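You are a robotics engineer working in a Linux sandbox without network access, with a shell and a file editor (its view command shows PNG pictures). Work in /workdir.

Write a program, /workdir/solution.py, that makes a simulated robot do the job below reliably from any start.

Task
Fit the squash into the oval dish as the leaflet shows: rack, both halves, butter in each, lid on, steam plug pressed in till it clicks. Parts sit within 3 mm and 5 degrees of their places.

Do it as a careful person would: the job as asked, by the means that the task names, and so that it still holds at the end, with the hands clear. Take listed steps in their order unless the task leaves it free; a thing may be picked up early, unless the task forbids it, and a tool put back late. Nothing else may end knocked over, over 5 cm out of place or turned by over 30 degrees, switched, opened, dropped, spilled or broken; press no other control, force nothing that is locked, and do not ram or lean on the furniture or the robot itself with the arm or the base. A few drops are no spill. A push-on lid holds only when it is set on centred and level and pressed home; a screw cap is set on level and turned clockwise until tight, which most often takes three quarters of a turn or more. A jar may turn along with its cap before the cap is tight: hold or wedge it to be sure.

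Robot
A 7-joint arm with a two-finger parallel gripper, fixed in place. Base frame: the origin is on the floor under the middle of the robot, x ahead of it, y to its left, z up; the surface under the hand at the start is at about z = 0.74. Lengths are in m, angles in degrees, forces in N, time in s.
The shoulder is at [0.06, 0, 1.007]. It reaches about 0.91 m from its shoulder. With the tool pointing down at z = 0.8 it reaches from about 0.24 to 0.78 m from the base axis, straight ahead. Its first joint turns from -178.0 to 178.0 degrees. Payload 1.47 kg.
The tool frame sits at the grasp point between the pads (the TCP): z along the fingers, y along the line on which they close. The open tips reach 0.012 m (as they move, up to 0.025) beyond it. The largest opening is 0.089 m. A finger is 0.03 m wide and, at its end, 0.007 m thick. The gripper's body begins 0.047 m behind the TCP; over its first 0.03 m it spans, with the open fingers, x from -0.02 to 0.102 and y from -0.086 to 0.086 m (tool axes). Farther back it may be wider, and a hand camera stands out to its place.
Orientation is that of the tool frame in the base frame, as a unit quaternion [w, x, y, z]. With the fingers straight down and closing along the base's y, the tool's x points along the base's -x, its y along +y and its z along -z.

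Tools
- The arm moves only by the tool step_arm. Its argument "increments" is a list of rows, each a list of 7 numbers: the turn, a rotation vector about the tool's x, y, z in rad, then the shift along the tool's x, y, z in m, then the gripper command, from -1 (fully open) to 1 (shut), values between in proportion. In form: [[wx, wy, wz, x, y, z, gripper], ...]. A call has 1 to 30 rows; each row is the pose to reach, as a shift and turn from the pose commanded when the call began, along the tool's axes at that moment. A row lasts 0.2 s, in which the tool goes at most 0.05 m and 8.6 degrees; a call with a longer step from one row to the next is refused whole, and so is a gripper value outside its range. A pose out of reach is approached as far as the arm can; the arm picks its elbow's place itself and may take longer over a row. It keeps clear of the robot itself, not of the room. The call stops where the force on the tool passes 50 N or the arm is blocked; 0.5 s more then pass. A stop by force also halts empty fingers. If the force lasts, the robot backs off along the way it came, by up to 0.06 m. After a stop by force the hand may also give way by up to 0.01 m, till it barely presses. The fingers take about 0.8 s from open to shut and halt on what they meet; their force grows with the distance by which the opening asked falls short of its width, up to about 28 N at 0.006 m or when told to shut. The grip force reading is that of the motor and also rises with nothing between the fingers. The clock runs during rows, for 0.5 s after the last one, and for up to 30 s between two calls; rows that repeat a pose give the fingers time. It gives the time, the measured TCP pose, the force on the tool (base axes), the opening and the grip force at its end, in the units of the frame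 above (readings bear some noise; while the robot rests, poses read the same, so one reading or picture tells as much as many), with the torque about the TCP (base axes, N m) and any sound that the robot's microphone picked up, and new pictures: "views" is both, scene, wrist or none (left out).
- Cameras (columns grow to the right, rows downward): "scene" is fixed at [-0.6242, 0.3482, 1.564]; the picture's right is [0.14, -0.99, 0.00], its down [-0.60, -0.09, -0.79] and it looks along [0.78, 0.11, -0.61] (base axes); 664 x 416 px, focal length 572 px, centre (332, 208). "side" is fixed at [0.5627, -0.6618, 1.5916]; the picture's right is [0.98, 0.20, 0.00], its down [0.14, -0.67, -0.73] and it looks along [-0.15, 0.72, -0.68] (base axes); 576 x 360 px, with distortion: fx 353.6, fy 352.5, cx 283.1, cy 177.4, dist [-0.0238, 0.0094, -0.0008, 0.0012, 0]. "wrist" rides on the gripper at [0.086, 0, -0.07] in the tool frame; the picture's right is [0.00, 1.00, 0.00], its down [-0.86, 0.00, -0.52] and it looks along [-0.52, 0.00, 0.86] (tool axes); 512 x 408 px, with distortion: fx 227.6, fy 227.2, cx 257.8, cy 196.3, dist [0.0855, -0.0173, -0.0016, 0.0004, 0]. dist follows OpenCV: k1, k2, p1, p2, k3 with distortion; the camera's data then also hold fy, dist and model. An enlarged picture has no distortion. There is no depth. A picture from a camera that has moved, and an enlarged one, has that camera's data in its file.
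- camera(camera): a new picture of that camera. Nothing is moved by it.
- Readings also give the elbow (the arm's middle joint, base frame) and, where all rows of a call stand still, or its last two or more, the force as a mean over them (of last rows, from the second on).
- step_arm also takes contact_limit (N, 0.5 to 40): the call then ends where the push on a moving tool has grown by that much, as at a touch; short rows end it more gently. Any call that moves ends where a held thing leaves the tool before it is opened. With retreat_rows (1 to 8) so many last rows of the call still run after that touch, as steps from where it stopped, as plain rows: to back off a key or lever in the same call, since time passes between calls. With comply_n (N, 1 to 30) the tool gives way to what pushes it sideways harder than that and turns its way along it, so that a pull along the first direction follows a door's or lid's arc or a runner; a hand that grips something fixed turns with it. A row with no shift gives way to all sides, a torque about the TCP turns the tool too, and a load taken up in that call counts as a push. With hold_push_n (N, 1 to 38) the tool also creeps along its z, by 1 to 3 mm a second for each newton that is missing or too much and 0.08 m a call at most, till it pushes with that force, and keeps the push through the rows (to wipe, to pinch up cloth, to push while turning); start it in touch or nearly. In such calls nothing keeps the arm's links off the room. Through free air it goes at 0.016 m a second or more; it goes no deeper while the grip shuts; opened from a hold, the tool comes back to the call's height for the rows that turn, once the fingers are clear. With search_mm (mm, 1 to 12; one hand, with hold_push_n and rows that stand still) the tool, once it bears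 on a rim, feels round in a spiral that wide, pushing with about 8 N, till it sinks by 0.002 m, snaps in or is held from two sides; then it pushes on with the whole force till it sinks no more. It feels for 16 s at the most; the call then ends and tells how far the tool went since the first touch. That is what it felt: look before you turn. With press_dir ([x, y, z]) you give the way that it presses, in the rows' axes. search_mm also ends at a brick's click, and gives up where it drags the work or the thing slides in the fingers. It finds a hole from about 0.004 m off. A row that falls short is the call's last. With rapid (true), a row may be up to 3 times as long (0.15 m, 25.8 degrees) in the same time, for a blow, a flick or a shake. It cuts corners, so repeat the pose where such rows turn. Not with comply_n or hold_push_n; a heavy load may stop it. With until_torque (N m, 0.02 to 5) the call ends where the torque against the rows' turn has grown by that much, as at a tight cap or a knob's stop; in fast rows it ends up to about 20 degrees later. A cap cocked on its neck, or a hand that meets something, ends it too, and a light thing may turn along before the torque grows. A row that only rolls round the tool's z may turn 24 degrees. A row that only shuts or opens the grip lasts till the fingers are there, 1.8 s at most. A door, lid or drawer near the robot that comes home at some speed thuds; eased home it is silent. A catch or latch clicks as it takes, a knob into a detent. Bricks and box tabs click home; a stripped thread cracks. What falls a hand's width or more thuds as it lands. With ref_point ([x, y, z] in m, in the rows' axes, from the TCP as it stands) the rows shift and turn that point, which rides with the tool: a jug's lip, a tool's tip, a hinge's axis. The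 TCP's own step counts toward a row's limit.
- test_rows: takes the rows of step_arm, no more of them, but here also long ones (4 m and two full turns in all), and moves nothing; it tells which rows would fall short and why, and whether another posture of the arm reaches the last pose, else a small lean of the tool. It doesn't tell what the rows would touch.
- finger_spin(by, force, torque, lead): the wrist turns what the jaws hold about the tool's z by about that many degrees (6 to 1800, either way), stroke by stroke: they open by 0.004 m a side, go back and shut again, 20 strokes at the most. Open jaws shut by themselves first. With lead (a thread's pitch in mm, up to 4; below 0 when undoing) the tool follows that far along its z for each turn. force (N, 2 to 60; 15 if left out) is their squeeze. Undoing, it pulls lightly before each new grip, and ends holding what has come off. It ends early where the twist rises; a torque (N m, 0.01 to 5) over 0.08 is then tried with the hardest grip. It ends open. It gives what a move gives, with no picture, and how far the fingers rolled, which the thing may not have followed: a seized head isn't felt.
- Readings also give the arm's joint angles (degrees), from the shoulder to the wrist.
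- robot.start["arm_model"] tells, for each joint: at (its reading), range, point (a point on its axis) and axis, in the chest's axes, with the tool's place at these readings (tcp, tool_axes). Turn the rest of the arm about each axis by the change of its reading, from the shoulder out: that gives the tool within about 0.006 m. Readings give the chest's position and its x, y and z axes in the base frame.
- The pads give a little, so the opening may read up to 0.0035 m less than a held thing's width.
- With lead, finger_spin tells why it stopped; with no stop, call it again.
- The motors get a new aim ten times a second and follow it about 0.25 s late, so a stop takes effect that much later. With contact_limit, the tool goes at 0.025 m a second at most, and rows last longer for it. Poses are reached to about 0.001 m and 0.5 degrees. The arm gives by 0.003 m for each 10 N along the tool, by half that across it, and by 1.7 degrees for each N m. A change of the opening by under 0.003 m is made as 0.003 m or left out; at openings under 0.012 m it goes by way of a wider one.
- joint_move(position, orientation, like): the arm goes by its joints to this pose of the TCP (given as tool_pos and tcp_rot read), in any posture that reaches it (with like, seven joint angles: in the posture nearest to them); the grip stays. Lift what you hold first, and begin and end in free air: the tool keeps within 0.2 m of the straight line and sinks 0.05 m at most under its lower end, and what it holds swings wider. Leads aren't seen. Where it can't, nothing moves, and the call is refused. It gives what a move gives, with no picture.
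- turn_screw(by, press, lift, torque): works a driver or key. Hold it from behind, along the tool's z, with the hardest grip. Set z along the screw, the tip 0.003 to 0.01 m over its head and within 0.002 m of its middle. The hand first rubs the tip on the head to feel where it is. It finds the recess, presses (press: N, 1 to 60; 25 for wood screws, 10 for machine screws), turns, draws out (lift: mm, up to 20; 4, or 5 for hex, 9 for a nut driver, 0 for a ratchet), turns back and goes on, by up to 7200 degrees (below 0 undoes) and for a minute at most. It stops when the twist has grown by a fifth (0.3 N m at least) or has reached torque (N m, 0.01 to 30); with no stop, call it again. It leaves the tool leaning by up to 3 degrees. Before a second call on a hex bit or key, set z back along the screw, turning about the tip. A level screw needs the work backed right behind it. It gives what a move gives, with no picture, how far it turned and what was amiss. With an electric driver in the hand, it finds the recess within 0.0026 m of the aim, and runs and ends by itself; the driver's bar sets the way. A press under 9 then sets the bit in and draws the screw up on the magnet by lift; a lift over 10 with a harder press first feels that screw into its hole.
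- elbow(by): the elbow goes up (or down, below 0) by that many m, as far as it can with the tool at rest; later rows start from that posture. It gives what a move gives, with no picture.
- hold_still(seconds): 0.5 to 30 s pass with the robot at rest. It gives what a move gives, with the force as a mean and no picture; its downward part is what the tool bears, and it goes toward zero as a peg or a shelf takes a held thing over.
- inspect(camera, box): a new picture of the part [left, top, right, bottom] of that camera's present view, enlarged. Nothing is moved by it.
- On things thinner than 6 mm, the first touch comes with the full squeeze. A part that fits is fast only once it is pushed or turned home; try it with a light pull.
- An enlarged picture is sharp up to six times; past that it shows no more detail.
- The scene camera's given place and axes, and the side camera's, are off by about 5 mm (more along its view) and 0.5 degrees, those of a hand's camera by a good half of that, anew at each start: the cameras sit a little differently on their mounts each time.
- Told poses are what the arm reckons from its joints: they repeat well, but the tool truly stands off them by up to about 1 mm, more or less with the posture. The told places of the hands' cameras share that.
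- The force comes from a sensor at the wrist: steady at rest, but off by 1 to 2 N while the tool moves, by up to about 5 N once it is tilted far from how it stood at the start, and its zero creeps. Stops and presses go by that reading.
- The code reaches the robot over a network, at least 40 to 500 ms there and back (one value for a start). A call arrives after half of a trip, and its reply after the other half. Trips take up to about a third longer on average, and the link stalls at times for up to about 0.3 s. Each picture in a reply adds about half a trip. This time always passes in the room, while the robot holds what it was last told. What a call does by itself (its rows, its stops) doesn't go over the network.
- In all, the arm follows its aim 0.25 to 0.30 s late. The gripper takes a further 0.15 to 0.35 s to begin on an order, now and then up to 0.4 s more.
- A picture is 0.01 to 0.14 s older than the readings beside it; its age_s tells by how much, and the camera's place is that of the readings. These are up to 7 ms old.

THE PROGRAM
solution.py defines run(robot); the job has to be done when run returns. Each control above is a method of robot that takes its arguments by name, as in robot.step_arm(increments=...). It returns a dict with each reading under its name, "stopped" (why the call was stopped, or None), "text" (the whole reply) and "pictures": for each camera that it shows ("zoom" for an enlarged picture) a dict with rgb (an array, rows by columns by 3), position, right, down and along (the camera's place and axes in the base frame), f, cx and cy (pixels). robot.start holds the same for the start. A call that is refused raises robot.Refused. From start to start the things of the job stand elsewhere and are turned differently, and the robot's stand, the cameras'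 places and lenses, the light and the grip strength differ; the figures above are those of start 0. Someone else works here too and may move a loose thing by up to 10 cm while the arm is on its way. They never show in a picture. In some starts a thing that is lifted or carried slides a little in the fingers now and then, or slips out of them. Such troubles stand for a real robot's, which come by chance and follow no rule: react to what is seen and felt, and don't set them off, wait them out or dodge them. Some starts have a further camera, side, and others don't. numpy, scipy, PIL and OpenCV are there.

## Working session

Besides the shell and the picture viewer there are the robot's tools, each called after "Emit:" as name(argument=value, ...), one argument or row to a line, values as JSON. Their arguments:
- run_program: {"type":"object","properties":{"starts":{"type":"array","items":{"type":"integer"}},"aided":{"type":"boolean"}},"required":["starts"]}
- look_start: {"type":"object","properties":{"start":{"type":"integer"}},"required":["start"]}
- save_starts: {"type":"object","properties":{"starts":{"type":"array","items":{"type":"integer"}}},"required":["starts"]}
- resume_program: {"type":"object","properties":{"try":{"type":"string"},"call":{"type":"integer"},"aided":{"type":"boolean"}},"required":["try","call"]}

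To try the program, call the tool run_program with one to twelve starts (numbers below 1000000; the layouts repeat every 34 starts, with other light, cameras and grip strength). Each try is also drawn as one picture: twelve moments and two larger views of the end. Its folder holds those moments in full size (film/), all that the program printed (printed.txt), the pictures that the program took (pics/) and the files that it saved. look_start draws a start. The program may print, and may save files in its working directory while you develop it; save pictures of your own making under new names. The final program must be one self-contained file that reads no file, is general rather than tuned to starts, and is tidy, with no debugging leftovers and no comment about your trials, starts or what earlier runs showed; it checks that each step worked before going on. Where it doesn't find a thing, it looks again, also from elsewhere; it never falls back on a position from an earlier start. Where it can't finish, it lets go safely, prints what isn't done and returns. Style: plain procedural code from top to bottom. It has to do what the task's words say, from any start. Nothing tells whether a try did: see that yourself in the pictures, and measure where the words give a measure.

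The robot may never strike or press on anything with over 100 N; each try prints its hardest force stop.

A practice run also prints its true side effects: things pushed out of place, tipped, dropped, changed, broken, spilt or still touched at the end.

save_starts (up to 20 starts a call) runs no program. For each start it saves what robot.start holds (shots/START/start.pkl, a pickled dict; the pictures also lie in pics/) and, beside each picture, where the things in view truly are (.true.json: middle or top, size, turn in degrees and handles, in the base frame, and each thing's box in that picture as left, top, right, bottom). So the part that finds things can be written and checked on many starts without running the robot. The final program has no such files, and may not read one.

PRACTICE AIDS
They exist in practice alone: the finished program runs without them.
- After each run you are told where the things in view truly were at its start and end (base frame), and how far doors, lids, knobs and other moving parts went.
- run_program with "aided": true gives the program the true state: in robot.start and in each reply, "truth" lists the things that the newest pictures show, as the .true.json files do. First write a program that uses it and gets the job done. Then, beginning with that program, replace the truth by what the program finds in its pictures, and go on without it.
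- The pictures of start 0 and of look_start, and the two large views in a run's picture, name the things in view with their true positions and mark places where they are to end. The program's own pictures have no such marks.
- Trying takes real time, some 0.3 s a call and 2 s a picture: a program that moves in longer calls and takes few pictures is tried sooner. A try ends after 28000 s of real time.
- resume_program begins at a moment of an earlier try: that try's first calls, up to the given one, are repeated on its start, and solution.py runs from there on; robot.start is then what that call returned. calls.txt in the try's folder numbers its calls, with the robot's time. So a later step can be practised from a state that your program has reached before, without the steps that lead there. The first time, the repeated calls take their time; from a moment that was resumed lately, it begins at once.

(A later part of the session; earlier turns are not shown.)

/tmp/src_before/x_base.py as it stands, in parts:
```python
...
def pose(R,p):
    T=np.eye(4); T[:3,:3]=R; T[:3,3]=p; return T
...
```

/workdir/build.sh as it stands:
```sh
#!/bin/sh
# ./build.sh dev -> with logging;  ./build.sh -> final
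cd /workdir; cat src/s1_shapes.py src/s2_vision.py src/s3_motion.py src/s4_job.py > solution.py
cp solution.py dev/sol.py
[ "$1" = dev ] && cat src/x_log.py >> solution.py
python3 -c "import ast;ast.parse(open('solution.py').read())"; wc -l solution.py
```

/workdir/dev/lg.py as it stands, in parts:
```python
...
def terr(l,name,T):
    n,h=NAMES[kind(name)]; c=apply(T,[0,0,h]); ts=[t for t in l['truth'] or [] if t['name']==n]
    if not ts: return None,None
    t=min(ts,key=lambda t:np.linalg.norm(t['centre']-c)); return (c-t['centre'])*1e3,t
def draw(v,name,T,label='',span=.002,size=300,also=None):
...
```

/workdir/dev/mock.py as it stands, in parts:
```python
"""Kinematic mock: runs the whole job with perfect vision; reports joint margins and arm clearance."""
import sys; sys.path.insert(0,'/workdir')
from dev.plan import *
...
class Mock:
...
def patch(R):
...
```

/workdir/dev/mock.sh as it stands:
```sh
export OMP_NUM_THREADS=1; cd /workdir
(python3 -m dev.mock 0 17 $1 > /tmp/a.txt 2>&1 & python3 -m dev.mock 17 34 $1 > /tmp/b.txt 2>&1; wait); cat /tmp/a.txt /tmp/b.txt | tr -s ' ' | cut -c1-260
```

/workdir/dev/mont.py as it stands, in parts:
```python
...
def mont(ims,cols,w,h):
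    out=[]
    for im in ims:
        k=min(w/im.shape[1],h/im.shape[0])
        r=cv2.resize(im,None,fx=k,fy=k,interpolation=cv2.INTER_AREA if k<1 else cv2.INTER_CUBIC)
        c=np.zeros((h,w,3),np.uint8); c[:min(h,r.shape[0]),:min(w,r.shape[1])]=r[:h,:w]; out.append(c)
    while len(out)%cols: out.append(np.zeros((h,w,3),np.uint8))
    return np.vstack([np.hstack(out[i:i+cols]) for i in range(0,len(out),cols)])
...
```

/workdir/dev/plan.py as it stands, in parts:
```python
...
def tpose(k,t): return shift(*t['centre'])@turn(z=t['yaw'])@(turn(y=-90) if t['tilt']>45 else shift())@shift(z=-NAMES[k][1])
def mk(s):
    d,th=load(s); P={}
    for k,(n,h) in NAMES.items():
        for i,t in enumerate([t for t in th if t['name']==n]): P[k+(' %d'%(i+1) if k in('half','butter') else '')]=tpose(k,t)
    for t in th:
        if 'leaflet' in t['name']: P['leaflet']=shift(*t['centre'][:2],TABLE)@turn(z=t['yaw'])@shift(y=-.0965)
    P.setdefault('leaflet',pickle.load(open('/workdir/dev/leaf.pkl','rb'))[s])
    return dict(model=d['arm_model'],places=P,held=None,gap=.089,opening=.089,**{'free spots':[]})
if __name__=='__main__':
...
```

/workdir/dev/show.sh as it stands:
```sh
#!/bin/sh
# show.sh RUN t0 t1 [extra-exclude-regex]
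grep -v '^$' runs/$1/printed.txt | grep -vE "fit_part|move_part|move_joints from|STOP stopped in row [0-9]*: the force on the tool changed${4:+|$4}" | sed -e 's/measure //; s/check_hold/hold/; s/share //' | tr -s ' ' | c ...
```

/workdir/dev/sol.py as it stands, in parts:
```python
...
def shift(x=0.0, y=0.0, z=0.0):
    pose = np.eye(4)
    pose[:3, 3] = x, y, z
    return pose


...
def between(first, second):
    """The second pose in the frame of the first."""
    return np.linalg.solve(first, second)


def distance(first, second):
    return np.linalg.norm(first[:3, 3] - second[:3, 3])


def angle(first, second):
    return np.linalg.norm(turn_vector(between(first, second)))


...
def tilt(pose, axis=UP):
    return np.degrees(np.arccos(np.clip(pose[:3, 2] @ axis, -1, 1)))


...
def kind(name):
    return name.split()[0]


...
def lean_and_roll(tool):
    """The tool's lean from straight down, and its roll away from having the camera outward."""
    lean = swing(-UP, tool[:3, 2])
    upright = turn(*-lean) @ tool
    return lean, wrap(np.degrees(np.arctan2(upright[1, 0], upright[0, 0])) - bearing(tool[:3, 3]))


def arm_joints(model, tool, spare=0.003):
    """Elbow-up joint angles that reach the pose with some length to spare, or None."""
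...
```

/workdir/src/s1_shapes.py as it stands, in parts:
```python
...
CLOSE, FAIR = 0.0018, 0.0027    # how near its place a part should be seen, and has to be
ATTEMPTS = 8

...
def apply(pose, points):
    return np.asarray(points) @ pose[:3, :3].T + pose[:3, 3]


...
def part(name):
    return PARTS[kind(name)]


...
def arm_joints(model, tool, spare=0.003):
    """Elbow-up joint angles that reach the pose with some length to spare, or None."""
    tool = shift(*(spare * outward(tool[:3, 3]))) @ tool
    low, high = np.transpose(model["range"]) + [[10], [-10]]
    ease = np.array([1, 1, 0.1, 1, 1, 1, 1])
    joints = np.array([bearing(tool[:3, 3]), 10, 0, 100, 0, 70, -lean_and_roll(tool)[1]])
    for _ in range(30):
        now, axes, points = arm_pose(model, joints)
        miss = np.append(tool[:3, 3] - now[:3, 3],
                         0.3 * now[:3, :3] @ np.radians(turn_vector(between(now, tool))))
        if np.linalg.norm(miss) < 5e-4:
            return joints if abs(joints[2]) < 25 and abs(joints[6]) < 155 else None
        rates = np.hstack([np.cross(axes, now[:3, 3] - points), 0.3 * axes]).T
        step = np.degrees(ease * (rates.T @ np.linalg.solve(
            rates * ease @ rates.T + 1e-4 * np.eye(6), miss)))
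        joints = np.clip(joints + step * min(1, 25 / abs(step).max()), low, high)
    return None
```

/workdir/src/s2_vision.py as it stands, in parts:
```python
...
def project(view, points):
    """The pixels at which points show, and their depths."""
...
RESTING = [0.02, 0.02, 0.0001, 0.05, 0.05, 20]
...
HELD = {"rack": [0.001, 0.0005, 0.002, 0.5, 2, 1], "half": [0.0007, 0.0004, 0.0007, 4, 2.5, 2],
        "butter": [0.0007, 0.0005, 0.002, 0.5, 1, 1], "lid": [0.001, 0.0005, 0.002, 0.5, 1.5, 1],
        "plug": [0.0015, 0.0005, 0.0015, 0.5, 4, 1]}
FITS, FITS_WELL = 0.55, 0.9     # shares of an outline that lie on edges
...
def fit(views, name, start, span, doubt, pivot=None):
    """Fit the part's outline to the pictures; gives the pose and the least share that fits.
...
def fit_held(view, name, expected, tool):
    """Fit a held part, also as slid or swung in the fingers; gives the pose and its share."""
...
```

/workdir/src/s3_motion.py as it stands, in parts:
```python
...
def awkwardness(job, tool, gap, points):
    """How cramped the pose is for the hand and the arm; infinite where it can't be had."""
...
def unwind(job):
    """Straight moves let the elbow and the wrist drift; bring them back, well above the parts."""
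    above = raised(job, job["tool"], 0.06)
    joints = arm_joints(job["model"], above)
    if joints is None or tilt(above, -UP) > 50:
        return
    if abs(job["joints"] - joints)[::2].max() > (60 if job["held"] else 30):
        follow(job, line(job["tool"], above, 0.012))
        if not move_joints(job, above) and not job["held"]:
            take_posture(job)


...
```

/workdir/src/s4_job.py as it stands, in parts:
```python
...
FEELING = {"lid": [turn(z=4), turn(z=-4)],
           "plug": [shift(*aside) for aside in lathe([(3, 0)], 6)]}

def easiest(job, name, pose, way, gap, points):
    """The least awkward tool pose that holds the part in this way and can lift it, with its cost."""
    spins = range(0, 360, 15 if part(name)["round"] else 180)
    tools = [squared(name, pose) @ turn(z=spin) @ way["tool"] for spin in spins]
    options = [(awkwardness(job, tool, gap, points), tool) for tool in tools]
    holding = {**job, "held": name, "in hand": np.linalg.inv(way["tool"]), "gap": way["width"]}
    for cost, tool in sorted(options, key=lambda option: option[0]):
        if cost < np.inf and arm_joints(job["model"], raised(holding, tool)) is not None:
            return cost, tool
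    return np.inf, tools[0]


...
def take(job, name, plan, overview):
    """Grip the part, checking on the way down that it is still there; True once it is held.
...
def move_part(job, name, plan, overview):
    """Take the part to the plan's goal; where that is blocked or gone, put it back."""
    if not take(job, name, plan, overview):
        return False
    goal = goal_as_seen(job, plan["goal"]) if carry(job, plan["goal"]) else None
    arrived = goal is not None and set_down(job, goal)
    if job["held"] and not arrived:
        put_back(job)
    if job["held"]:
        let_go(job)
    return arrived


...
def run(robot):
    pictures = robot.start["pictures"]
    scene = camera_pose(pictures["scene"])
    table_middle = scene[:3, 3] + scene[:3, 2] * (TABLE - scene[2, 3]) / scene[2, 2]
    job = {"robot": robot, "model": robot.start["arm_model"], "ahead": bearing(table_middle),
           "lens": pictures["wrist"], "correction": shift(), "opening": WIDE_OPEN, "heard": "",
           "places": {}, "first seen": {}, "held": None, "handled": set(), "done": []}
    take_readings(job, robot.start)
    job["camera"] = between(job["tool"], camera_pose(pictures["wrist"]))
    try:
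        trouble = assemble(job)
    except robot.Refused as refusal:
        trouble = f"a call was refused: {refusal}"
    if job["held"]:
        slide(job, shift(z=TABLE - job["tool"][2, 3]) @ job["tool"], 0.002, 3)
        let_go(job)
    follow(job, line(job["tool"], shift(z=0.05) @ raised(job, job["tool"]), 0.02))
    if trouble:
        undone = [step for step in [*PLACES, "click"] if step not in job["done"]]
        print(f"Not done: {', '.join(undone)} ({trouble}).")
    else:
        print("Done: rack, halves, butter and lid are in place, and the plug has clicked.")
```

```bash
cd /workdir && export OMP_NUM_THREADS=1 && cat > /tmp/t12.py <<'EOF'
import sys; sys.path.insert(0,'/workdir')
from dev.mock import *
k=int(sys.argv[1]); R=Mock(k); patch(R); R.push=set()
f0=S.follow; n=[0]
def f(job,p,**kw):
    r=f0(job,p,**kw)
    if len(job['done'])==6 and n[0]<int(sys.argv[2]) and len(p)>5: n[0]+=1; print(job['held'],len(p),np.round(R.j).astype(int),'lean %.0f roll %.0f r %.2f'%(180-tilt(job['tool']),lean_and_roll(job['tool'])[1],np.hypot(job['tool'][0,3]-.06,job['tool'][1,3])),r)
    return r
S.follow=f
m0=S.move_part
def m(job,name,plan,o):
    if name=='plug' and n[0]<int(sys.argv[2]): print('PLAN',[np.round(arm_joints(job['model'],plan[x])).astype(int) for x in('take','put')],plan['cost'])
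    return m0(job,name,plan,o)
S.move_part=m; S.run(R)
EOF
python3 /tmp/t12.py 10 12
```

```text
None 13 [ 55 -33  41 159  44  27 -31] lean 25 roll -0 r 0.38 True
PLAN [array([  91,   11,    0,  145,  -10,   17, -149]), array([  20,   42,    0,   96,   53,  109, -147])] 10.907903438580226
None 10 [101 -19 -11 156 -11  24 -45] lean 19 roll 53 r 0.40 True
None 10 [111 -12 -21 150 -13  29 -95] lean 13 roll 105 r 0.41 True
None 11 [ 118   -4  -27  143   -9   33 -150] lean 8 roll 158 r 0.42 True
None 12 [ 118    5  -26  145   -2   23 -154] lean 8 roll 158 r 0.42 True
None 9 [ 117   12  -23  145    4   17 -159] lean 8 roll 158 r 0.42 True
plug 8 [ 119   -4  -27  143   -9   34 -150] lean 8 roll 158 r 0.42 True
plug 10 [ 118  -14  -51  148   28   36 -173] lean 28 roll 140 r 0.40 True
plug 10 [ 119  -13  -58  145   34   41 -175] lean 33 roll 136 r 0.40 False
plug 13 [ 119   -4  -27  143   -9   34 -150] lean 8 roll 158 r 0.42 True
plug 17 [ 118    9  -25  145    2   19 -158] lean 8 roll 158 r 0.42 True
plug 14 [ 117   12  -24  145    5   17 -159] lean 8 roll 158 r 0.42 True
Not done: plug, click (plug could not be brought to its place).
```

```bash
cd /workdir && export OMP_NUM_THREADS=1 && cat > /tmp/e6.py <<'EOF'
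import sys; sys.path.insert(0,'/workdir')
from dev.ed import *
rep('''    if abs(job["joints"] - joints)[::2].max() > (60 if job["held"] else 30):
''','''    allowed = np.clip(155 - abs(job["joints"][6]), 10, 60 if job["held"] else 30)
    if abs(job["joints"] - joints)[::2].max() > allowed:
''')
rep('''    options = [(awkwardness(job, tool, gap, points), tool) for tool in tools]
''','''    options = [(awkwardness(job, tool, gap, points) + 1.5 * failures(job, tool), tool)
               for tool in tools]
''')
rep('''def easiest(job,''','''def failures(job, tool):
    """How often a move has failed at about this tool pose."""
    return sum(distance(tool, other) < 0.02 and angle(tool, other) < 20 for other in job["failed"])


def easiest(job,''')
rep('''    if not take(job, name, plan, overview):
        return False
''','''    if not take(job, name, plan, overview):
        job["failed"].append(plan["take"])
        return False
''')
rep('''    if job["held"] and not arrived:
''','''    if job["held"] and not arrived:
        job["failed"].append(plan["put"])
''')
rep('''"held": None, "handled": set(), "done": []}''','''"held": None, "handled": set(), "failed": [],
           "done": []}''')
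EOF
python3 /tmp/e6.py && ./build.sh dev && sed -i "s/\*\*{'free spots':\[\]}/failed=[],**{'first seen':dict(P)}/; /free spots/d" dev/plan.py && python3 /tmp/t12.py 10 12; for m in "" 1; do sh dev/mock.sh $m | grep -E 'Not|SHORT|ASSERT|Trace|Error| [0-9]\]|room 1?[0-9] ' | cut -c1-200; done
```

```text
1440 solution.py
None 13 [ 55 -33  41 159  44  27 -31] lean 25 roll -0 r 0.38 True
PLAN [array([  91,   11,    0,  145,  -10,   17, -149]), array([  20,   42,    0,   96,   53,  109, -147])] 10.907903438580226
None 10 [101 -19 -11 156 -11  24 -45] lean 19 roll 53 r 0.40 True
None 10 [111 -12 -21 150 -13  29 -95] lean 13 roll 105 r 0.41 True
None 11 [ 118   -4  -27  143   -9   33 -150] lean 8 roll 158 r 0.42 True
None 12 [ 118    5  -26  145   -2   23 -154] lean 8 roll 158 r 0.42 True
None 9 [ 117   12  -23  145    4   17 -159] lean 8 roll 158 r 0.42 True
plug 8 [ 119   -4  -27  143   -9   34 -150] lean 8 roll 158 r 0.42 True
plug 10 [  89  -13  -22  145   33   43 -174] lean 28 roll 140 r 0.40 True
plug 10 [  88  -11  -28  143   38   48 -175] lean 33 roll 135 r 0.40 False
plug 13 [  94   -4   -3  143   -6   34 -152] lean 8 roll 158 r 0.42 True
plug 17 [  94    8   -3  145   -8   19 -150] lean 8 roll 158 r 0.42 True
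plug 15 [  94   11   -3  145   -8   17 -150] lean 8 roll 158 r 0.42 True
Done: rack, halves, butter and lid are in place, and the plug has clicked.
10 Done t376 jm7 [ 55 60 129 18 130 76 0] room 62 ('half 2', 2) arm 204 SHORT [ 88 -11 -28 143 38 48 -175] plug 6 laid plug
13 Done t334 jm4 [ 99 54 135 32 135 86 35] room 4 (None, 6) arm 143 laid plug
9 Not done: lid, plug, click (lid could not be brought to its place). t263 jm4 [ 87 64 136 25 146 92 82] room 66 ('rack', 0) arm 235 r>0.73 h>0.41 h>0.69 b>0.58 b>0.63 l>0.91
13 Done t375 jm4 [108 54 135 32 135 85 35] room 4 (None, 6) arm 143 r>0.64 h>0.44 h>0.60 b>0.43 b>0.47 l>0.62 laid plug
28 Not done: rack, half 1, half 2, butter 1, butter 2, lid, plug, click ( t51 jm1 [116 59 148 45 145 93 43] room 101 (None, 0) arm 252 r>0.89
31 Not done: lid, plug, click (lid could not be brought to its place). t266 jm4 [ 87 58 133 25 145 93 84] room 90 ('rack', 0) arm 223 r>0.69 h>0.41 h>0.63 b>0.57 b>0.61 l>0.89
33 Done t423 jm7 [ 80 54 133 21 120 73 32] room 13 (None, 6) arm 136 r>0.78 h>0.35 h>0.68 b>0.39 b>0.42 l>0.57 p>0.71 laid plug
```

```bash
cd /workdir && export OMP_NUM_THREADS=1 && sed -i 's/abs(joints\[6\]) < 155 else None/abs(joints[6]) < 145 else None/' src/s1_shapes.py && sed -i 's/^ATTEMPTS = 8/ATTEMPTS = 10/' src/s1_shapes.py && ./build.sh dev && sh dev/mock.sh | grep -E 'Not|SHORT|ASSERT|Trace|Error| 1?[0-9]\]|room 1?[0-9] ' | cut -c1-200
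cat > dev/bad.sh <<'EOF'
#!/bin/sh
# show only the unusual lines of runs
for r in "$@"; do echo "== $r"; grep -E 'LOST|FELL|FAILED|(goal_as_seen|survey|calibrate|fit_part).*-> False|take .* False|check_hold False|set_down False|put_back|Traceback|Error|^Not|press_plug False|press_down True|press_down False depth [0-9]\.|BETTER|in_place .*False off \[ *-?[0-9]\.[0-9]? +-?[0-9]\.|fit_hole contrast (1|2.[01])' runs/$r/printed.txt | tr -s ' ' | cut -c1-${W:-120} | awk '{k=$2$3$4$5; if(k!=p) print; p=k}' | head -${N:-10}; done
EOF
```

```text
1440 solution.py
0 Not done: plug, click (plug could not be brought to its place). t253 jm4 [ 83 68 129 13 144 92 59] room 74 ('rack', 0) arm 204 
13 Done t334 jm4 [ 99 54 135 32 135 86 35] room 4 (None, 6) arm 143 laid plug
21 Not done: plug, click (plug could not be brought to its place). t250 jm4 [ 90 62 134 19 149 93 69] room 26 ('half 2', 2) arm 193 
29 Not done: plug, click (plug could not be brought to its place). t250 jm4 [ 93 72 113 11 138 82 22] room 105 ('lid', 5) arm 264 
```

Emit:
run_program(
  starts=[13,5,10,12,14,15,16,17],
  aided=true,
)

```text
start 13: the program ran to its end; ended at 432 s after 268 calls; force stops 0; side effects: none; picture: runs/015_start13/film.png
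truly, at the start (base frame, m): oval dish middle [0.488, 0.389, 0.777], turned -45.0 degrees; steaming rack middle [0.739, 0.084, 0.77], turned 42.0 degrees; small squash half middle [0.564, 0.14, 0.765], turned 120.0 degrees; herb butter round middle [0.245, 0.471, 0.753], turned -56.0 degrees; small squash half middle [0.684, 0.261, 0.765], turned -155.0 degrees; herb butter round middle [0.286, 0.499, 0.753], turned -56.0 degrees; domed lid middle [0.143, 0.696, 0.77], turned 173.0 degrees; steam plug middle [0.565, 0.495, 0.751], turned -101.0 degrees
truly, at the end (base frame, m): oval dish middle [0.488, 0.389, 0.777], turned -45.0 degrees; steaming rack middle [0.489, 0.388, 0.776], turned 135.0 degrees; small squash half middle [0.444, 0.433, 0.783], turned -166.0 degrees; herb butter round middle [0.445, 0.433, 0.787], turned -71.0 degrees; small squash half middle [0.533, 0.346, 0.783], turned -168.0 degrees; herb butter round middle [0.532, 0.346, 0.787], turned -55.0 degrees; domed lid middle [0.487, 0.39, 0.837], turned 133.0 degrees; steam plug middle [0.487, 0.39, 0.87], turned -33.0 degrees; plug stand middle [0.38, 0.574, 0.747], turned -45.0 degrees; butter saucer middle [0.265, 0.485, 0.744], turned 34.0 degrees; squash leaflet middle [0.702, 0.565, 0.873], turned -45.0 degrees

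start 5: the program ran to its end; ended at 489 s after 297 calls; force stops 0; side effects: none; picture: runs/015_start5/film.png
truly, at the start (base frame, m): oval dish middle [0.553, 0.34, 0.777], turned 35.0 degrees; steaming rack middle [0.854, 0.077, 0.77], turned -139.0 degrees; small squash half middle [0.608, 0.123, 0.765], turned -140.0 degrees; herb butter round middle [0.313, 0.454, 0.753], turned -48.0 degrees; small squash half middle [0.728, 0.226, 0.765], turned -48.0 degrees; herb butter round middle [0.35, 0.488, 0.753], turned -48.0 degrees; domed lid middle [0.198, 0.657, 0.77], turned -74.0 degrees; steam plug middle [0.478, 0.477, 0.751], turned 167.0 degrees
truly, at the end (base frame, m): oval dish middle [0.553, 0.34, 0.777], turned 35.0 degrees; steaming rack middle [0.553, 0.339, 0.776], turned -144.0 degrees; small squash half middle [0.602, 0.376, 0.783], turned -154.0 degrees; herb butter round middle [0.602, 0.376, 0.787], turned -108.0 degrees; small squash half middle [0.502, 0.304, 0.783], turned 28.0 degrees; herb butter round middle [0.502, 0.303, 0.787], turned -63.0 degrees; domed lid middle [0.554, 0.34, 0.837], turned -143.0 degrees; steam plug middle [0.554, 0.34, 0.87], turned 164.0 degrees; plug stand middle [0.416, 0.539, 0.747], turned -45.0 degrees; butter saucer middle [0.332, 0.471, 0.744], turned 42.0 degrees; squash leaflet middle [0.783, 0.509, 0.873], turned -45.0 degrees

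start 10: the program ran to its end; ended at 469 s after 289 calls; force stops 0; side effects: none; picture: runs/015_start10/film.png
truly, at the start (base frame, m): oval dish middle [0.349, 0.339, 0.777], turned 136.0 degrees; steaming rack middle [0.718, 0.062, 0.77], turned -121.0 degrees; small squash half middle [0.564, 0.203, 0.765], turned 37.0 degrees; herb butter round middle [0.126, 0.469, 0.753], turned -58.0 degrees; small squash half middle [0.545, 0.405, 0.765], turned -142.0 degrees; herb butter round middle [0.169, 0.496, 0.753], turned -58.0 degrees; domed lid middle [0.213, 0.76, 0.77], turned -91.0 degrees; steam plug middle [0.057, 0.434, 0.751], turned 69.0 degrees
truly, at the end (base frame, m): oval dish middle [0.349, 0.34, 0.777], turned 136.0 degrees; steaming rack middle [0.35, 0.34, 0.776], turned -44.0 degrees; small squash half middle [0.305, 0.383, 0.783], turned 96.0 degrees; herb butter round middle [0.305, 0.383, 0.787], turned -28.0 degrees; small squash half middle [0.395, 0.297, 0.783], turned 173.0 degrees; herb butter round middle [0.395, 0.297, 0.787], turned -103.0 degrees; domed lid middle [0.35, 0.34, 0.837], turned -43.0 degrees; steam plug middle [0.35, 0.34, 0.87], turned 118.0 degrees; plug stand middle [0.274, 0.539, 0.747], turned -45.0 degrees; butter saucer middle [0.148, 0.482, 0.744], turned 32.0 degrees

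start 12: the program ran to its end; ended at 413 s after 266 calls; force stops 0; side effects: none; picture: runs/015_start12/film.png
truly, at the start (base frame, m): oval dish middle [0.488, 0.358, 0.777], turned -128.0 degrees; steaming rack middle [0.746, -0.007, 0.77], turned 47.0 degrees; small squash half middle [0.586, 0.07, 0.765], turned -49.0 degrees; herb butter round middle [0.263, 0.361, 0.753], turned -32.0 degrees; small squash half middle [0.686, 0.206, 0.765], turned -174.0 degrees; herb butter round middle [0.29, 0.403, 0.753], turned -32.0 degrees; domed lid middle [0.233, 0.609, 0.77], turned 60.0 degrees; steam plug middle [0.542, 0.604, 0.751], turned 54.0 degrees; butter saucer middle [0.276, 0.382, 0.744], turned 58.0 degrees; plug stand middle [0.38, 0.503, 0.747], turned -45.0 degrees
truly, at the end (base frame, m): oval dish middle [0.488, 0.36, 0.777], turned -128.0 degrees; steaming rack middle [0.488, 0.36, 0.776], turned 51.0 degrees; small squash half middle [0.525, 0.407, 0.783], turned -46.0 degrees; herb butter round middle [0.45, 0.311, 0.787], turned -31.0 degrees; small squash half middle [0.45, 0.31, 0.783], turned -173.0 degrees; herb butter round middle [0.526, 0.407, 0.787], turned -50.0 degrees; domed lid middle [0.487, 0.358, 0.837], turned 49.0 degrees; steam plug middle [0.487, 0.358, 0.87], turned -34.0 degrees; plug stand middle [0.38, 0.503, 0.747], turned -45.0 degrees; butter saucer middle [0.276, 0.382, 0.744], turned 58.0 degrees

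start 14: the program ran to its end; ended at 481 s after 294 calls; force stops 0; side effects: none; picture: runs/015_start14/film.png
truly, at the start (base frame, m): oval dish middle [0.489, 0.32, 0.777], turned -137.0 degrees; steaming rack middle [0.879, 0.014, 0.77], turned -136.0 degrees; small squash half middle [0.548, 0.117, 0.765], turned -112.0 degrees; herb butter round middle [0.318, 0.359, 0.753], turned -33.0 degrees; small squash half middle [0.75, 0.125, 0.765], turned -23.0 degrees; herb butter round middle [0.345, 0.401, 0.753], turned -33.0 degrees; domed lid middle [0.263, 0.603, 0.77], turned -162.0 degrees; steam plug middle [0.637, 0.264, 0.751], turned 64.0 degrees; butter saucer middle [0.331, 0.38, 0.744], turned 57.0 degrees; plug stand middle [0.416, 0.468, 0.747], turned -45.0 degrees
truly, at the end (base frame, m): oval dish middle [0.489, 0.32, 0.777], turned -137.0 degrees; steaming rack middle [0.489, 0.321, 0.776], turned -137.0 degrees; small squash half middle [0.534, 0.361, 0.783], turned -126.0 degrees; herb butter round middle [0.535, 0.361, 0.787], turned -19.0 degrees; small squash half middle [0.443, 0.278, 0.783], turned -54.0 degrees; herb butter round middle [0.443, 0.278, 0.787], turned -123.0 degrees; domed lid middle [0.489, 0.32, 0.837], turned -139.0 degrees; steam plug middle [0.489, 0.32, 0.87], turned -57.0 degrees; butter saucer middle [0.331, 0.38, 0.744], turned 57.0 degrees; plug stand middle [0.416, 0.468, 0.747], turned -45.0 degrees; squash leaflet middle [0.765, 0.493, 0.873], turned -52.0 degrees

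start 15: the program ran to its end; ended at 441 s after 243 calls; force stops 0; side effects: none; picture: runs/015_start15/film.png
truly, at the start (base frame, m): oval dish middle [0.458, 0.23, 0.777], turned -44.0 degrees; steaming rack middle [0.845, -0.001, 0.77], turned 178.0 degrees; small squash half middle [0.568, 0.023, 0.765], turned -47.0 degrees; herb butter round middle [0.247, 0.318, 0.753], turned -57.0 degrees; small squash half middle [0.704, 0.26, 0.765], turned 57.0 degrees; herb butter round middle [0.289, 0.345, 0.753], turned -57.0 degrees; domed lid middle [0.179, 0.57, 0.77], turned -61.0 degrees; steam plug middle [0.574, 0.39, 0.751], turned 148.0 degrees; plug stand middle [0.38, 0.433, 0.747], turned -45.0 degrees; butter saucer middle [0.268, 0.331, 0.744], turned 33.0 degrees
truly, at the end (base frame, m): oval dish middle [0.458, 0.23, 0.777], turned -44.0 degrees; steaming rack middle [0.457, 0.231, 0.776], turned 136.0 degrees; small squash half middle [0.414, 0.274, 0.783], turned -62.0 degrees; herb butter round middle [0.413, 0.274, 0.787], turned -57.0 degrees; small squash half middle [0.502, 0.189, 0.783], turned 12.0 degrees; herb butter round middle [0.503, 0.189, 0.787], turned 48.0 degrees; domed lid middle [0.458, 0.23, 0.837], turned -44.0 degrees; steam plug middle [0.458, 0.23, 0.87], turned -45.0 degrees; butter saucer middle [0.268, 0.331, 0.744], turned 33.0 degrees; plug stand middle [0.38, 0.433, 0.747], turned -45.0 degrees

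start 16: the program ran to its end; ended at 425 s after 263 calls; force stops 0; side effects: none; picture: runs/015_start16/film.png
truly, at the start (base frame, m): oval dish middle [0.468, 0.346, 0.777], turned -134.0 degrees; steaming rack middle [0.735, 0.031, 0.77], turned 78.0 degrees; small squash half middle [0.461, 0.083, 0.765], turned 90.0 degrees; herb butter round middle [0.223, 0.373, 0.753], turned -50.0 degrees; small squash half middle [0.588, 0.2, 0.765], turned -15.0 degrees; herb butter round middle [0.261, 0.405, 0.753], turned -50.0 degrees; domed lid middle [0.233, 0.673, 0.77], turned 135.0 degrees; steam plug middle [0.403, 0.488, 0.751], turned -151.0 degrees; butter saucer middle [0.242, 0.389, 0.744], turned 40.0 degrees; plug stand middle [0.345, 0.468, 0.747], turned -45.0 degrees
truly, at the end (base frame, m): oval dish middle [0.468, 0.346, 0.777], turned -134.0 degrees; steaming rack middle [0.468, 0.346, 0.776], turned 45.0 degrees; small squash half middle [0.425, 0.302, 0.783], turned 150.0 degrees; herb butter round middle [0.425, 0.302, 0.787], turned -95.0 degrees; small squash half middle [0.512, 0.39, 0.783], turned -30.0 degrees; herb butter round middle [0.512, 0.39, 0.787], turned -65.0 degrees; domed lid middle [0.468, 0.347, 0.837], turned 44.0 degrees; steam plug middle [0.468, 0.347, 0.87], turned -11.0 degrees; plug stand middle [0.345, 0.468, 0.747], turned -45.0 degrees; butter saucer middle [0.242, 0.389, 0.744], turned 40.0 degrees; squash leaflet middle [0.78, 0.442, 0.873], turned -47.0 degrees

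start 17: the program ran to its end; ended at 564 s after 288 calls; force stops 0; side effects: none; picture: runs/015_start17/film.png
truly, at the start (base frame, m): oval dish middle [0.441, 0.377, 0.777], turned 54.0 degrees; steaming rack middle [0.818, 0.086, 0.77], turned -18.0 degrees; small squash half middle [0.522, 0.152, 0.765], turned -132.0 degrees; herb butter round middle [0.23, 0.416, 0.753], turned -25.0 degrees; small squash half middle [0.657, 0.308, 0.765], turned 80.0 degrees; herb butter round middle [0.251, 0.461, 0.753], turned -25.0 degrees; domed lid middle [0.186, 0.702, 0.77], turned -136.0 degrees; steam plug middle [0.381, 0.531, 0.751], turned 62.0 degrees
truly, at the end (base frame, m): oval dish middle [0.441, 0.378, 0.777], turned 54.0 degrees; steaming rack middle [0.44, 0.377, 0.776], turned 54.0 degrees; small squash half middle [0.476, 0.427, 0.783], turned -147.0 degrees; herb butter round middle [0.404, 0.328, 0.787], turned 19.0 degrees; small squash half middle [0.403, 0.328, 0.783], turned 153.0 degrees; herb butter round middle [0.476, 0.427, 0.787], turned -71.0 degrees; domed lid middle [0.441, 0.377, 0.837], turned -126.0 degrees; steam plug middle [0.441, 0.377, 0.87], turned -32.0 degrees; butter saucer middle [0.24, 0.439, 0.744], turned 65.0 degrees; plug stand middle [0.31, 0.574, 0.747], turned -45.0 degrees
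```

```bash
cd /workdir && sh dev/bad.sh $(ls runs | grep ^015)
```

```text
== 015_start10
 301.3 in_place lid False off [0. 3.5 0.1]
 461.1 follow FELL SHORT [349.9 339.7 908.3] lean 0 roll -4 of [352.8 343.8 923.5] lean 1 roll -5 [46.6, -0.4, 2.9, 127.
== 015_start12
 209.2 locate BETTER butter 2 [263. 360.5 753. ] tilt 0.0 ERR [-0. -0.5 0. ] ttilt 0
 404.8 follow FELL SHORT [488.2 357.9 908.3] lean 0 roll 5 of [491.4 360.8 925.3] lean 1 roll 5 [28.9, 20.2, 12.6, 101.1
== 015_start13
 382.2 press_down True depth 4.2 F [ 0.1 -0.1 -0.7]
 422.7 follow FELL SHORT [489.6 390.7 909.3] lean 0 roll 2 of [494.1 394.5 930.6] lean 1 roll 3 [40.9, 24.0, 1.7, 94.9, 
== 015_start14
 76.7 goal_as_seen -> False
 78.8 move_joints FAILED [482.6 312.1 928.1] lean 45 roll 8
 83.0 move_joints FAILED [670.4 165.6 930.6] lean 46 roll 28
 84.3 follow FELL SHORT [692.8 148.4 926.4] lean 46 roll 30 of [876.9 4.7 888.6] lean 46 roll 42 [-35.2, 84.6, 106.3, 81
 89.1 put_back -> None
 227.8 locate BETTER butter 1 [318.3 359. 753. ] tilt 0.0 ERR [ 0.3 -0. -0. ] ttilt 0
 472.5 follow FELL SHORT [488.8 319.7 909.1] lean 0 roll -7 of [491.3 321.9 922.2] lean 1 roll -7 [16.7, 16.6, 21.8, 107
== 015_start15
 431.3 follow FELL SHORT [459.1 230.8 908.7] lean 0 roll -0 of [464.5 233.1 925.7] lean 1 roll -0 [0.5, 2.7, 30.0, 124.2
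== 015_start16
 416.5 follow FELL SHORT [468.2 347.4 908.3] lean 0 roll 5 of [469.9 348.8 917.6] lean 1 roll 5 [39.6, 15.7, 0.9, 107.0,
== 015_start17
 207.9 in_place half 2 False off [ 1.9 -0.1 0.1]
 549.2 follow FELL SHORT [440.7 377.2 908.2] lean 0 roll 0 of [442.7 378.9 917.5] lean 1 roll 0 [17.3, 17.9, 30.4, 106.9
== 015_start5
 81.2 goal_as_seen -> False
 105.8 put_back -> None
 440.2 fit_hole contrast 2.1 moved [ 1. -1.6 0. ] [553.6 339.8 837.3] tilt 0.0 ERR [ 0.6 -0.2 0.3] ttilt 0 dyaw -1.4
 480.2 follow FELL SHORT [552.9 341.7 909.1] lean 0 roll -5 of [556.6 344.1 924.4] lean 1 roll -5 [56.0, 30.3, -27.0, 88
```

```bash
cd /workdir && export OMP_NUM_THREADS=1 && sed -i 's/abs(joints\[6\]) < 145 else None/abs(joints[6]) < 155 else None/' src/s1_shapes.py && ./build.sh dev && W=170 sh dev/show.sh 015_start14 58 130 'fit_held|in_place|take rack pics' | head -24; grep -h 'goal_as_seen dish' runs/015*/printed.txt | sed -E 's/.*share ([0-9.]+).*/\1/' | sort | head -12 | tr '\n' ' '; grep -h 'goal_as_seen dish' runs/015_start5/printed.txt | head -2 | tr -s ' '; grep -n 'joint_move' runs/015_start14/calls.txt | cut -c1-330 | sed -n '4,5p'; python3 - <<'EOF'
import sys; sys.path.insert(0,'/workdir')
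from dev.lg import *
ims=[]
for r in ('015_start14','015_start5'):
    for f in [f for f in LOG(r)['fits'] if f['who']=='goal_as_seen'][:2]:
        v=V(r,f['ids'][0]); im=np.uint8(255*v['rgb'][...,::-1]).copy()
        for p in project(v,apply(f['start'],part('dish')['hulls'][0]))[0]: cv2.circle(im,tuple(np.int32(p).tolist()),1,(0,0,255),-1)
        ims.append(im)
cv2.imwrite('/tmp/m1.png',mont(ims,4,340,271))
EOF
```

```text
1440 solution.py
 67.7 take rack True gap 0.0319 grip 27.7 call 38 [-15.2, 76.1, 23.1, 41.5, 25.5, 41.5, -73.2]
 70.5 hold True pic 15 gap 0.0319 [881.3 12.7 863.4] tilt 3.7 ERR [-0.7 1.7 -0.6] ttilt 3 dyaw -1.2 inhand [-32.1 -1.3 44.2]
 76.7 hold True pic 16 gap 0.0319 [488. 318.6 861.5] tilt 0.1 ERR [-0. 0.6 -2.5] ttilt 1 dyaw -1.3 inhand [-32.1 -1.3 44.2]
 76.7 fit goal_as_seen dish pics [17] 0.00 [489.3 318.8 777. ] tilt 0.0 ERR [ 0.3 -1.2 0. ] ttilt 0 dyaw -0.5
 76.7 goal_as_seen -> False
 78.8 move_joints FAILED [482.6 312.1 928.1] lean 45 roll 8
 83.0 move_joints FAILED [670.4 165.6 930.6] lean 46 roll 28
 84.3 follow FELL SHORT [692.8 148.4 926.4] lean 46 roll 30 of [876.9 4.7 888.6] lean 46 roll 42 [-35.2, 84.6, 106.3, 81.7, 91.1, -61.3, -175.7]
 89.1 put_back -> None
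 102.5 locate dish pics [18] 1.00 [489.2 318.7 777. ] tilt 0.0 ERR [ 0.2 -1.3 0. ] ttilt 0 dyaw -0.5
 105.8 locate rack pics [19] 0.98 [698.1 152.7 813. ] tilt 0.2 ERR [ 0.1 -1.3 0. ] ttilt 0 dyaw 0.3
 105.8 plan_move rack take [698.1 152.6 837.7] lean 0 roll -60 put [489.2 318.7 800.7] lean 0 roll -84 w 8
 117.5 take rack True gap 0.0081 grip 28.4 call 66 [17.6, 44.4, -5.8, 74.1, 4.1, 61.7, 58.6]
 119.3 hold True pic 23 gap 0.0081 [698.6 152.8 859.9] tilt 0.3 ERR [-0.4 -1.2 -0.1] ttilt 0 dyaw 0.1 inhand [ 0.8 0.2 55.4]
 122.7 hold True pic 24 gap 0.0081 [488.9 318.5 859.1] tilt 0.3 ERR [-0.1 -1.5 0.1] ttilt 0 dyaw -0.5 inhand [ 0.8 0.2 55.4]
 122.7 fit goal_as_seen dish pics [25] 0.80 [489.1 319.4 777. ] tilt 0.1 ERR [ 0.1 -0.6 -0. ] ttilt 0 dyaw -0.4
 127.3 hold True pic 26 gap 0.0081 [489.6 319. 788.8] tilt 0.2 ERR [ 0.6 -1. -0.2] ttilt 0 dyaw -0.5 inhand [ 0.8 0.2 55.4]
0.00 0.00 0.45 0.60 0.62 0.63 0.66 0.67 0.70 0.71 0.74 0.77  81.2 fit goal_as_seen dish pics [17] share 0.00 [552.1 341.2 776.9] tilt 0.0 ERR [-0.9 1.2 -0.1] ttilt 0 dyaw 0.5
 151.2 fit goal_as_seen dish pics [25] share 0.77 [552.3 340.1 776.9] tilt 0.0 ERR [-0.7 0.1 -0.1] ttilt 0 dyaw 0.5
54:54 99.2 s joint_move
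```

View /tmp/m1.png

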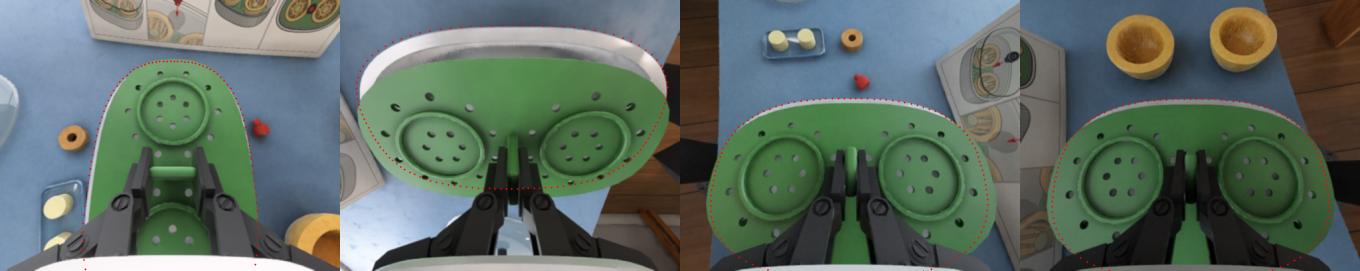

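```bash
cd /workdir && export OMP_NUM_THREADS=1 && python3 - <<'EOF'
import sys; sys.path.insert(0,'/workdir')
from dev.lg import *
L=LOG('015_start14')
print([(c['t'],np.round(c['joint angles']).astype(int).tolist()) for n,c in L['calls'] if 'joint angles' in c and 70<c['t']<84])
for r in ('015_start12','015_start10','015_start17','013_start3'):
    p=None;o=r
    for i,l in enumerate(LOG(r)['pics'],1):
        for t in l['truth'] or []:
            if t['name']=='oval dish' and t['centre']!=p: p=t['centre']; o+=' | %d %s %s'%(i,l['held'],p[:2])
    print(o)
EOF
W=150 sh dev/show.sh 015_start10 272 302 'plan_move|take lid pics'; W=150 sh dev/show.sh 015_start12 38 90 'plan_move|take rack pics|fit_held|in_place' | head -12
```

```text
[(70.5, [-16, 67, 22, 43, 24, 48, -67]), (73.5, [-24, 29, 41, 115, 53, 9, -86]), (76.7, [-32, 44, 87, 138, 65, -40, -88]), (78.8, [-38, 35, 94, 134, 81, -33, -98]), (81.9, [-40, 67, 88, 91, 107, -43, -171]), (83.0, [-39, 67, 90, 89, 109, -45, -172])]
015_start12 | 1 None [0.488, 0.358] | 74 None [0.488, 0.36]
015_start10 | 1 None [0.349, 0.339] | 101 None [0.349, 0.34]
015_start17 | 1 None [0.441, 0.377] | 102 None [0.441, 0.378]
013_start3 | 1 None [0.503, 0.447] | 85 None [0.503, 0.446]
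 275.0 fit_held 0.83 moved 2.2 mm 1.1 deg
 275.0 take lid True gap 0.0387 grip 27.6 call 172 [81.5, 55.3, -1.7, 69.9, -18.9, 30.2, 37.8]
 278.2 fit_held 0.94 moved 3.6 mm 0.5 deg
 278.2 hold True pic 70 gap 0.0385 [210.9 758.7 856.8] tilt 0.6 ERR [-1.1 -1.3 -3.2] ttilt 0 dyaw -1.5 inhand [-28.5 -0.3 64.2]
 285.4 fit_held 0.93 moved 4.2 mm 1.8 deg
 285.4 hold True pic 71 gap 0.0385 [348.9 337.2 857.4] tilt 1.9 ERR [ 0.9 -3.8 -6.6] ttilt 0 dyaw -1.0 inhand [-31.9 -0.3 67. ]
 285.4 fit goal_as_seen dish pics [72] 0.96 [349. 339.7 776.9] tilt 0.1 ERR [-0. 0.7 -0.1] ttilt 0 dyaw 0.3
 287.7 fit_held 0.99 moved 0.4 mm 1.0 deg
 287.7 hold True pic 73 gap 0.0385 [350. 340. 848.6] tilt 0.1 ERR [ 1. -4. -7.4] ttilt 2 dyaw -1.1 inhand [-31.9 -0.3 67. ]
 292.7 set_down True off [ 0. 0.4 -0.7] F [ 0.8 -0.8 -4. ] [21.7, -2.8, 20.4, 139.5, 40.4, 38.2, -94.9]
 301.3 locate lid pics [74] 0.95 [349.3 343.2 837.3] tilt 0.0 ERR [0.3 0.2 0.3] ttilt 0 dyaw -1.0
 301.3 in_place lid False off [0. 3.5 0.1]
 40.3 notice rack pics [9] 1.00 [744.6 -5.5 770. ] tilt 0.0 ERR [-1.4 1.5 0. ] ttilt 0 dyaw 0.2
 40.3 fit_mount corr [ 0.5 -1.3 -2.5] [-0.2 2.4 -0.1] miss 0.11 holes [31, 28, 31, 31, 31, 31] [746.3 -7.1 770. ] tilt 0.0 ERR [ 0.3 -0.1 0. ] ttilt 0
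 40.3 calibrate -> True
 46.0 locate dish pics [10] 1.00 [487.9 358. 776.9] tilt 0.0 ERR [-0.1 0. -0.1] ttilt 0 dyaw -0.3
 53.6 locate rack pics [11] 1.00 [746.4 -7.2 770.1] tilt 0.0 ERR [ 0.4 -0.2 0.1] ttilt 0 dyaw 0.3
 63.9 take rack True gap 0.0081 grip 27.6 call 38 [11.3, 57.4, -21.3, 61.4, 19.7, 64.5, 33.6]
 66.3 hold True pic 15 gap 0.0081 [745.1 -8.4 859.6] tilt 0.1 ERR [ 0.1 -0.4 -0.4] ttilt 0 dyaw -0.0 inhand [-0.5 0.3 55.4]
 71.7 hold True pic 16 gap 0.0081 [487.8 359.2 859.8] tilt 0.3 ERR [ 0.8 -0.8 -0.2] ttilt 0 dyaw -0.2 inhand [-0.5 0.3 55.4]
 71.7 fit goal_as_seen dish pics [17] 0.92 [488.5 358. 776.9] tilt 0.2 ERR [ 0.5 -0. -0.1] ttilt 0 dyaw -0.1
 75.9 hold True pic 18 gap 0.0081 [487.9 356.7 787.6] tilt 0.3 ERR [-0.1 -0.3 -0.4] ttilt 0 dyaw -0.2 inhand [-0.5 0.3 55.4]
 81.3 set_down True off [0.2 0.3 0.4] F [0.5 0. 0. ] [55.0, 30.0, -16.8, 106.4, 11.7, 45.3, 70.9]
```

```bash
cd /workdir && export OMP_NUM_THREADS=1 && cat > /tmp/t13.py <<'EOF'
import sys; sys.path.insert(0,'/workdir')
from dev.lg import *
ims=[]
for r,i in (('015_start10',69),('015_start10',70),('015_start10',73),('015_start12',73)):
    l=E(r,i); v=V(r,i); t=[t for t in l['truth'] if t['name']=='domed lid'][0]; P=tpose('lid',t)
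    ims.append(draw(v,'lid',P,'%s %d true'%(r[4:],i),span=.003,size=340))
cv2.imwrite('/tmp/m1.png',np.hstack(ims))
EOF
python3 /tmp/t13.py; grep -v '^$' runs/015_start12/printed.txt | awk '/take lid True/{p=1} p&&n++<14' | grep -v fit_held | sed -e 's/stopped in row.*heard//' | tr -s ' ' | cut -c1-150
```

```text
 262.4 take lid True gap 0.0397 grip 27.8 call 174 [62.2, 42.9, 16.0, 83.4, -12.8, 55.8, 22.8]
 264.8 check_hold True pic 70 gap 0.0397 [232. 608.6 860.1] tilt 0.2 ERR [ 0. -0.4 0.1] ttilt 0 dyaw -1.5 inhand [ 0.4 0.2 68.2]
 269.7 check_hold True pic 71 gap 0.0397 [489.1 357.3 860.2] tilt 0.2 ERR [ 0.1 -0.7 0.2] ttilt 0 dyaw -1.4 inhand [ 0.4 0.2 68.2]
 269.7 fit goal_as_seen dish pics [72] share 0.84 [487.4 357.4 776.9] tilt 0.1 ERR [-0.6 -0.6 -0.1] ttilt 0 dyaw -0.4
 271.5 check_hold True pic 73 gap 0.0397 [488. 357.3 849.6] tilt 0.5 ERR [ 0. -0.7 0.6] ttilt 0 dyaw -1.4 inhand [ 0.4 0.2 68.2]
 275.4 call 183 STOP None F [0.2, -0.5, -4.2] [0.4879, 0.3578, 0.8744]
 275.4 set_down True off [-0.2 0.2 -0.7] F [ 0.2 -0.5 -4.2] [31.4, 22.5, 9.6, 103.4, -4.2, 54.7, -9.0]
 278.4 move_part lid -> True
 283.0 measure locate lid pics [74] share 0.95 [487.5 358. 837.3] tilt 0.0 ERR [0.5 0. 0.3] ttilt 0 dyaw 2.7
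 283.0 in_place lid True off [-0.6 0.4 0.1]
 283.0 in_place lid True off [-0.6 0.4 0.1]
```

View /tmp/m1.png

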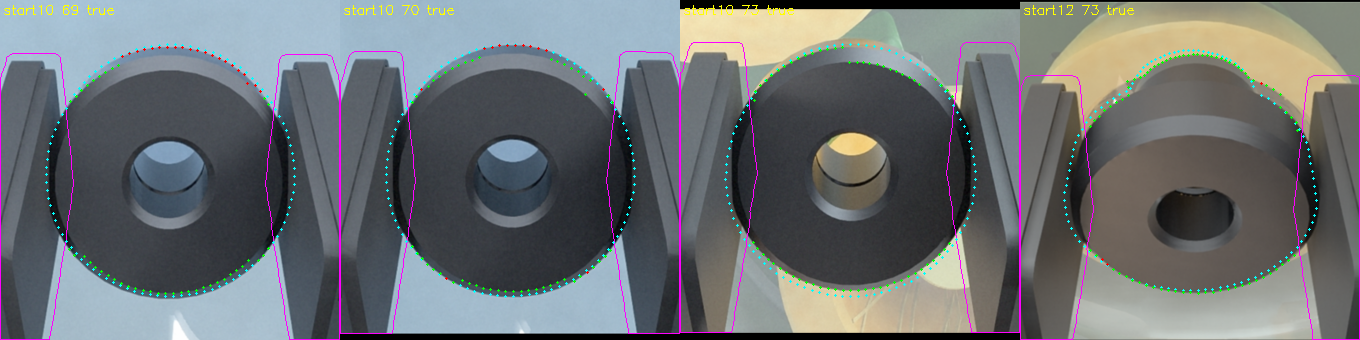

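```bash
cd /workdir && export OMP_NUM_THREADS=1 && cat > dev/holdtest.py <<'EOF'
"""Replay the in-hand checks of logged runs with variants of fit_held; drift against the truth."""
from dev.lg import *
import dev.lg as G, dev.sol as S, collections
def small(th,span):
    def f(view,name,expected,tool):
        pivot=tool@shift(0,-0.3*between(tool,expected)[1,3],0.02)
        r=fit([view],name,expected,span,HELD[kind(name)],pivot)
        return r if r[1]>th else S.fit_held(view,name,expected,tool)
    return f
VAR=[S.fit_held,small(.75,.001),small(.65,.001),small(.85,.001),lambda v,n,e,t:(e,1)]
R=collections.defaultdict(list)
for r in sys.argv[1:]:
    G._c.clear(); L=LOG(r); P=L['pics']
    for f in L['fits']:
        i=f['ids'][0]; n=f['name']
        if f['who']!='take' or len(f['ids'])>1 or i>=len(P) or not P[i]['held'] or P[i-1]['held']: continue
        hs=[]; j=i+1
        gs={g['ids'][0] for g in L['fits'] if g['who']=='goal_as_seen'}
        while j<=len(P) and P[j-1]['held']:
            if j not in gs and not(n=='plug' and j-1 in hs and distance(P[j-1]['T'],P[j-2]['T'])<1e-4): hs.append(j)
            j+=1
        vs={j:V(r,j) for j in [i]+hs}; e0=terr(P[i-1],n,f['pose'])[0]; out=[]
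        for fh in VAR:
            ih=between(P[i-1]['T'],f['pose']); a=between(f['pose'],fh(vs[i],n,f['pose'],P[i-1]['T'])[0])
            for j in hs:
                T=P[j-1]['T']; ex=T@ih@a; s,sh=fh(vs[j],n,ex,T)
                if sh>FITS and (distance(s,ex)>.0012 or angle(s,ex)>1.5): ih=between(T,s)@np.linalg.inv(a)
            e=terr(P[j-1],n,T@ih)[0]; out.append(np.nan if e is None or e0 is None else np.linalg.norm(e-e0))
        R[kind(n)].append(out)
        if np.nanmax(out+[0])>3: print(r,i,n,np.array(out))
for k,v in R.items(): print(k,len(v),np.round(np.sqrt(np.nanmean(np.square(v),0)),2).tolist())
EOF
(python3 -m dev.holdtest $(ls runs | grep ^013) > /tmp/a.txt 2>&1 & python3 -m dev.holdtest $(ls runs | grep ^015) > /tmp/b.txt 2>&1; wait); cat /tmp/a.txt /tmp/b.txt
python3 - <<'EOF'
import sys; sys.path.insert(0,'/workdir')
from dev.lg import *
for r in ('012_start0','012_start13','012_start11','010_start4','010_start5','010_start0'):
    st=None;k=0
    for f in LOG(r)['fits']:
        if f['who']=='locate' and f['name']=='dish':
            l=E(r,f['ids'][0]); on=any(t['name']=='domed lid' and t['centre'][2]>.83 for t in l['truth'])
            if not on: st=f['pose']; continue
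            k+=1
            if k>1: continue
            v=V(r,f['ids'][0]); o='%s %s:'%(r,terr(l,'dish',st)[0][:2])
            for d in ((0,0),(.0025,0),(0,-.0025)):
                p,s=fit([v],'dish',shift(*d)@st,.003,RESTING); o+=' %.2f%s'%(s,terr(l,'dish',p)[0][:2])
            print(o)
EOF
```

```text
013_start1 74 lid [1.1 1.1 1.1 1.1 4.3]
013_start1 90 lid [0.6 0.6 0.6 0.6 4.7]
013_start13 24 half 1 [2.6 2.  2.  2.6 3.4]
013_start13 34 half 2 [0.5 0.6 0.6 0.5 3.5]
013_start2 14 rack [0.4 0.4 0.4 0.4 7.8]
013_start8 78 plug [3.8 3.8 3.8 3.8 3.8]
rack 7 [1.2, 1.2, 1.2, 1.2, 3.2]
half 12 [1.13, 1.2, 1.06, 1.14, 2.16]
butter 12 [0.94, 0.94, 0.94, 0.94, 0.94]
lid 7 [1.3, 1.03, 1.02, 1.17, 2.58]
plug 11 [1.99, 2.0, 2.0, 2.0, 1.86]
015_start10 69 lid [8.7 0.9 0.9 8.7 0.8]
015_start13 24 half 1 [2.1 2.  2.  2.1 3.8]
015_start13 34 half 2 [1.1 0.9 0.9 0.9 3.9]
015_start13 78 plug [2.6 2.8 2.8 2.5 3.3]
015_start14 32 half 1 [0.5 0.6 0.6 0.5 3.4]
015_start17 43 half 2 [3.5 1.6 1.5 3.5 0.5]
015_start5 14 rack [4.8 4.8 4.8 4.8 4.8]
015_start5 42 half 2 [1.2 1.2 1.2 1.2 4.3]
015_start5 94 plug [3. 3. 3. 3. 3.]
rack 10 [1.74, 1.74, 1.74, 1.74, 1.74]
half 17 [1.43, 1.12, 1.12, 1.42, 2.54]
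butter 16 [0.87, 0.87, 0.87, 0.87, 0.87]
lid 9 [3.16, 1.24, 1.24, 3.15, 1.15]
plug 15 [1.74, 1.77, 1.78, 1.74, 1.98]
012_start0 [-0.3  0. ]: 0.55[-0.7  0.7] 0.59[ 2.3 -0.1] 0.56[ 0.8 -1.9]
012_start13 [2.3 1. ]: 0.62[1.1 1.1] 0.65[6.5 1. ] 0.59[1.2 0.8]
012_start11 [ 1.9 -0.2]: 0.78[1.5 0.9] 0.74[ 2.4 -1. ] 0.77[1.8 0.2]
```

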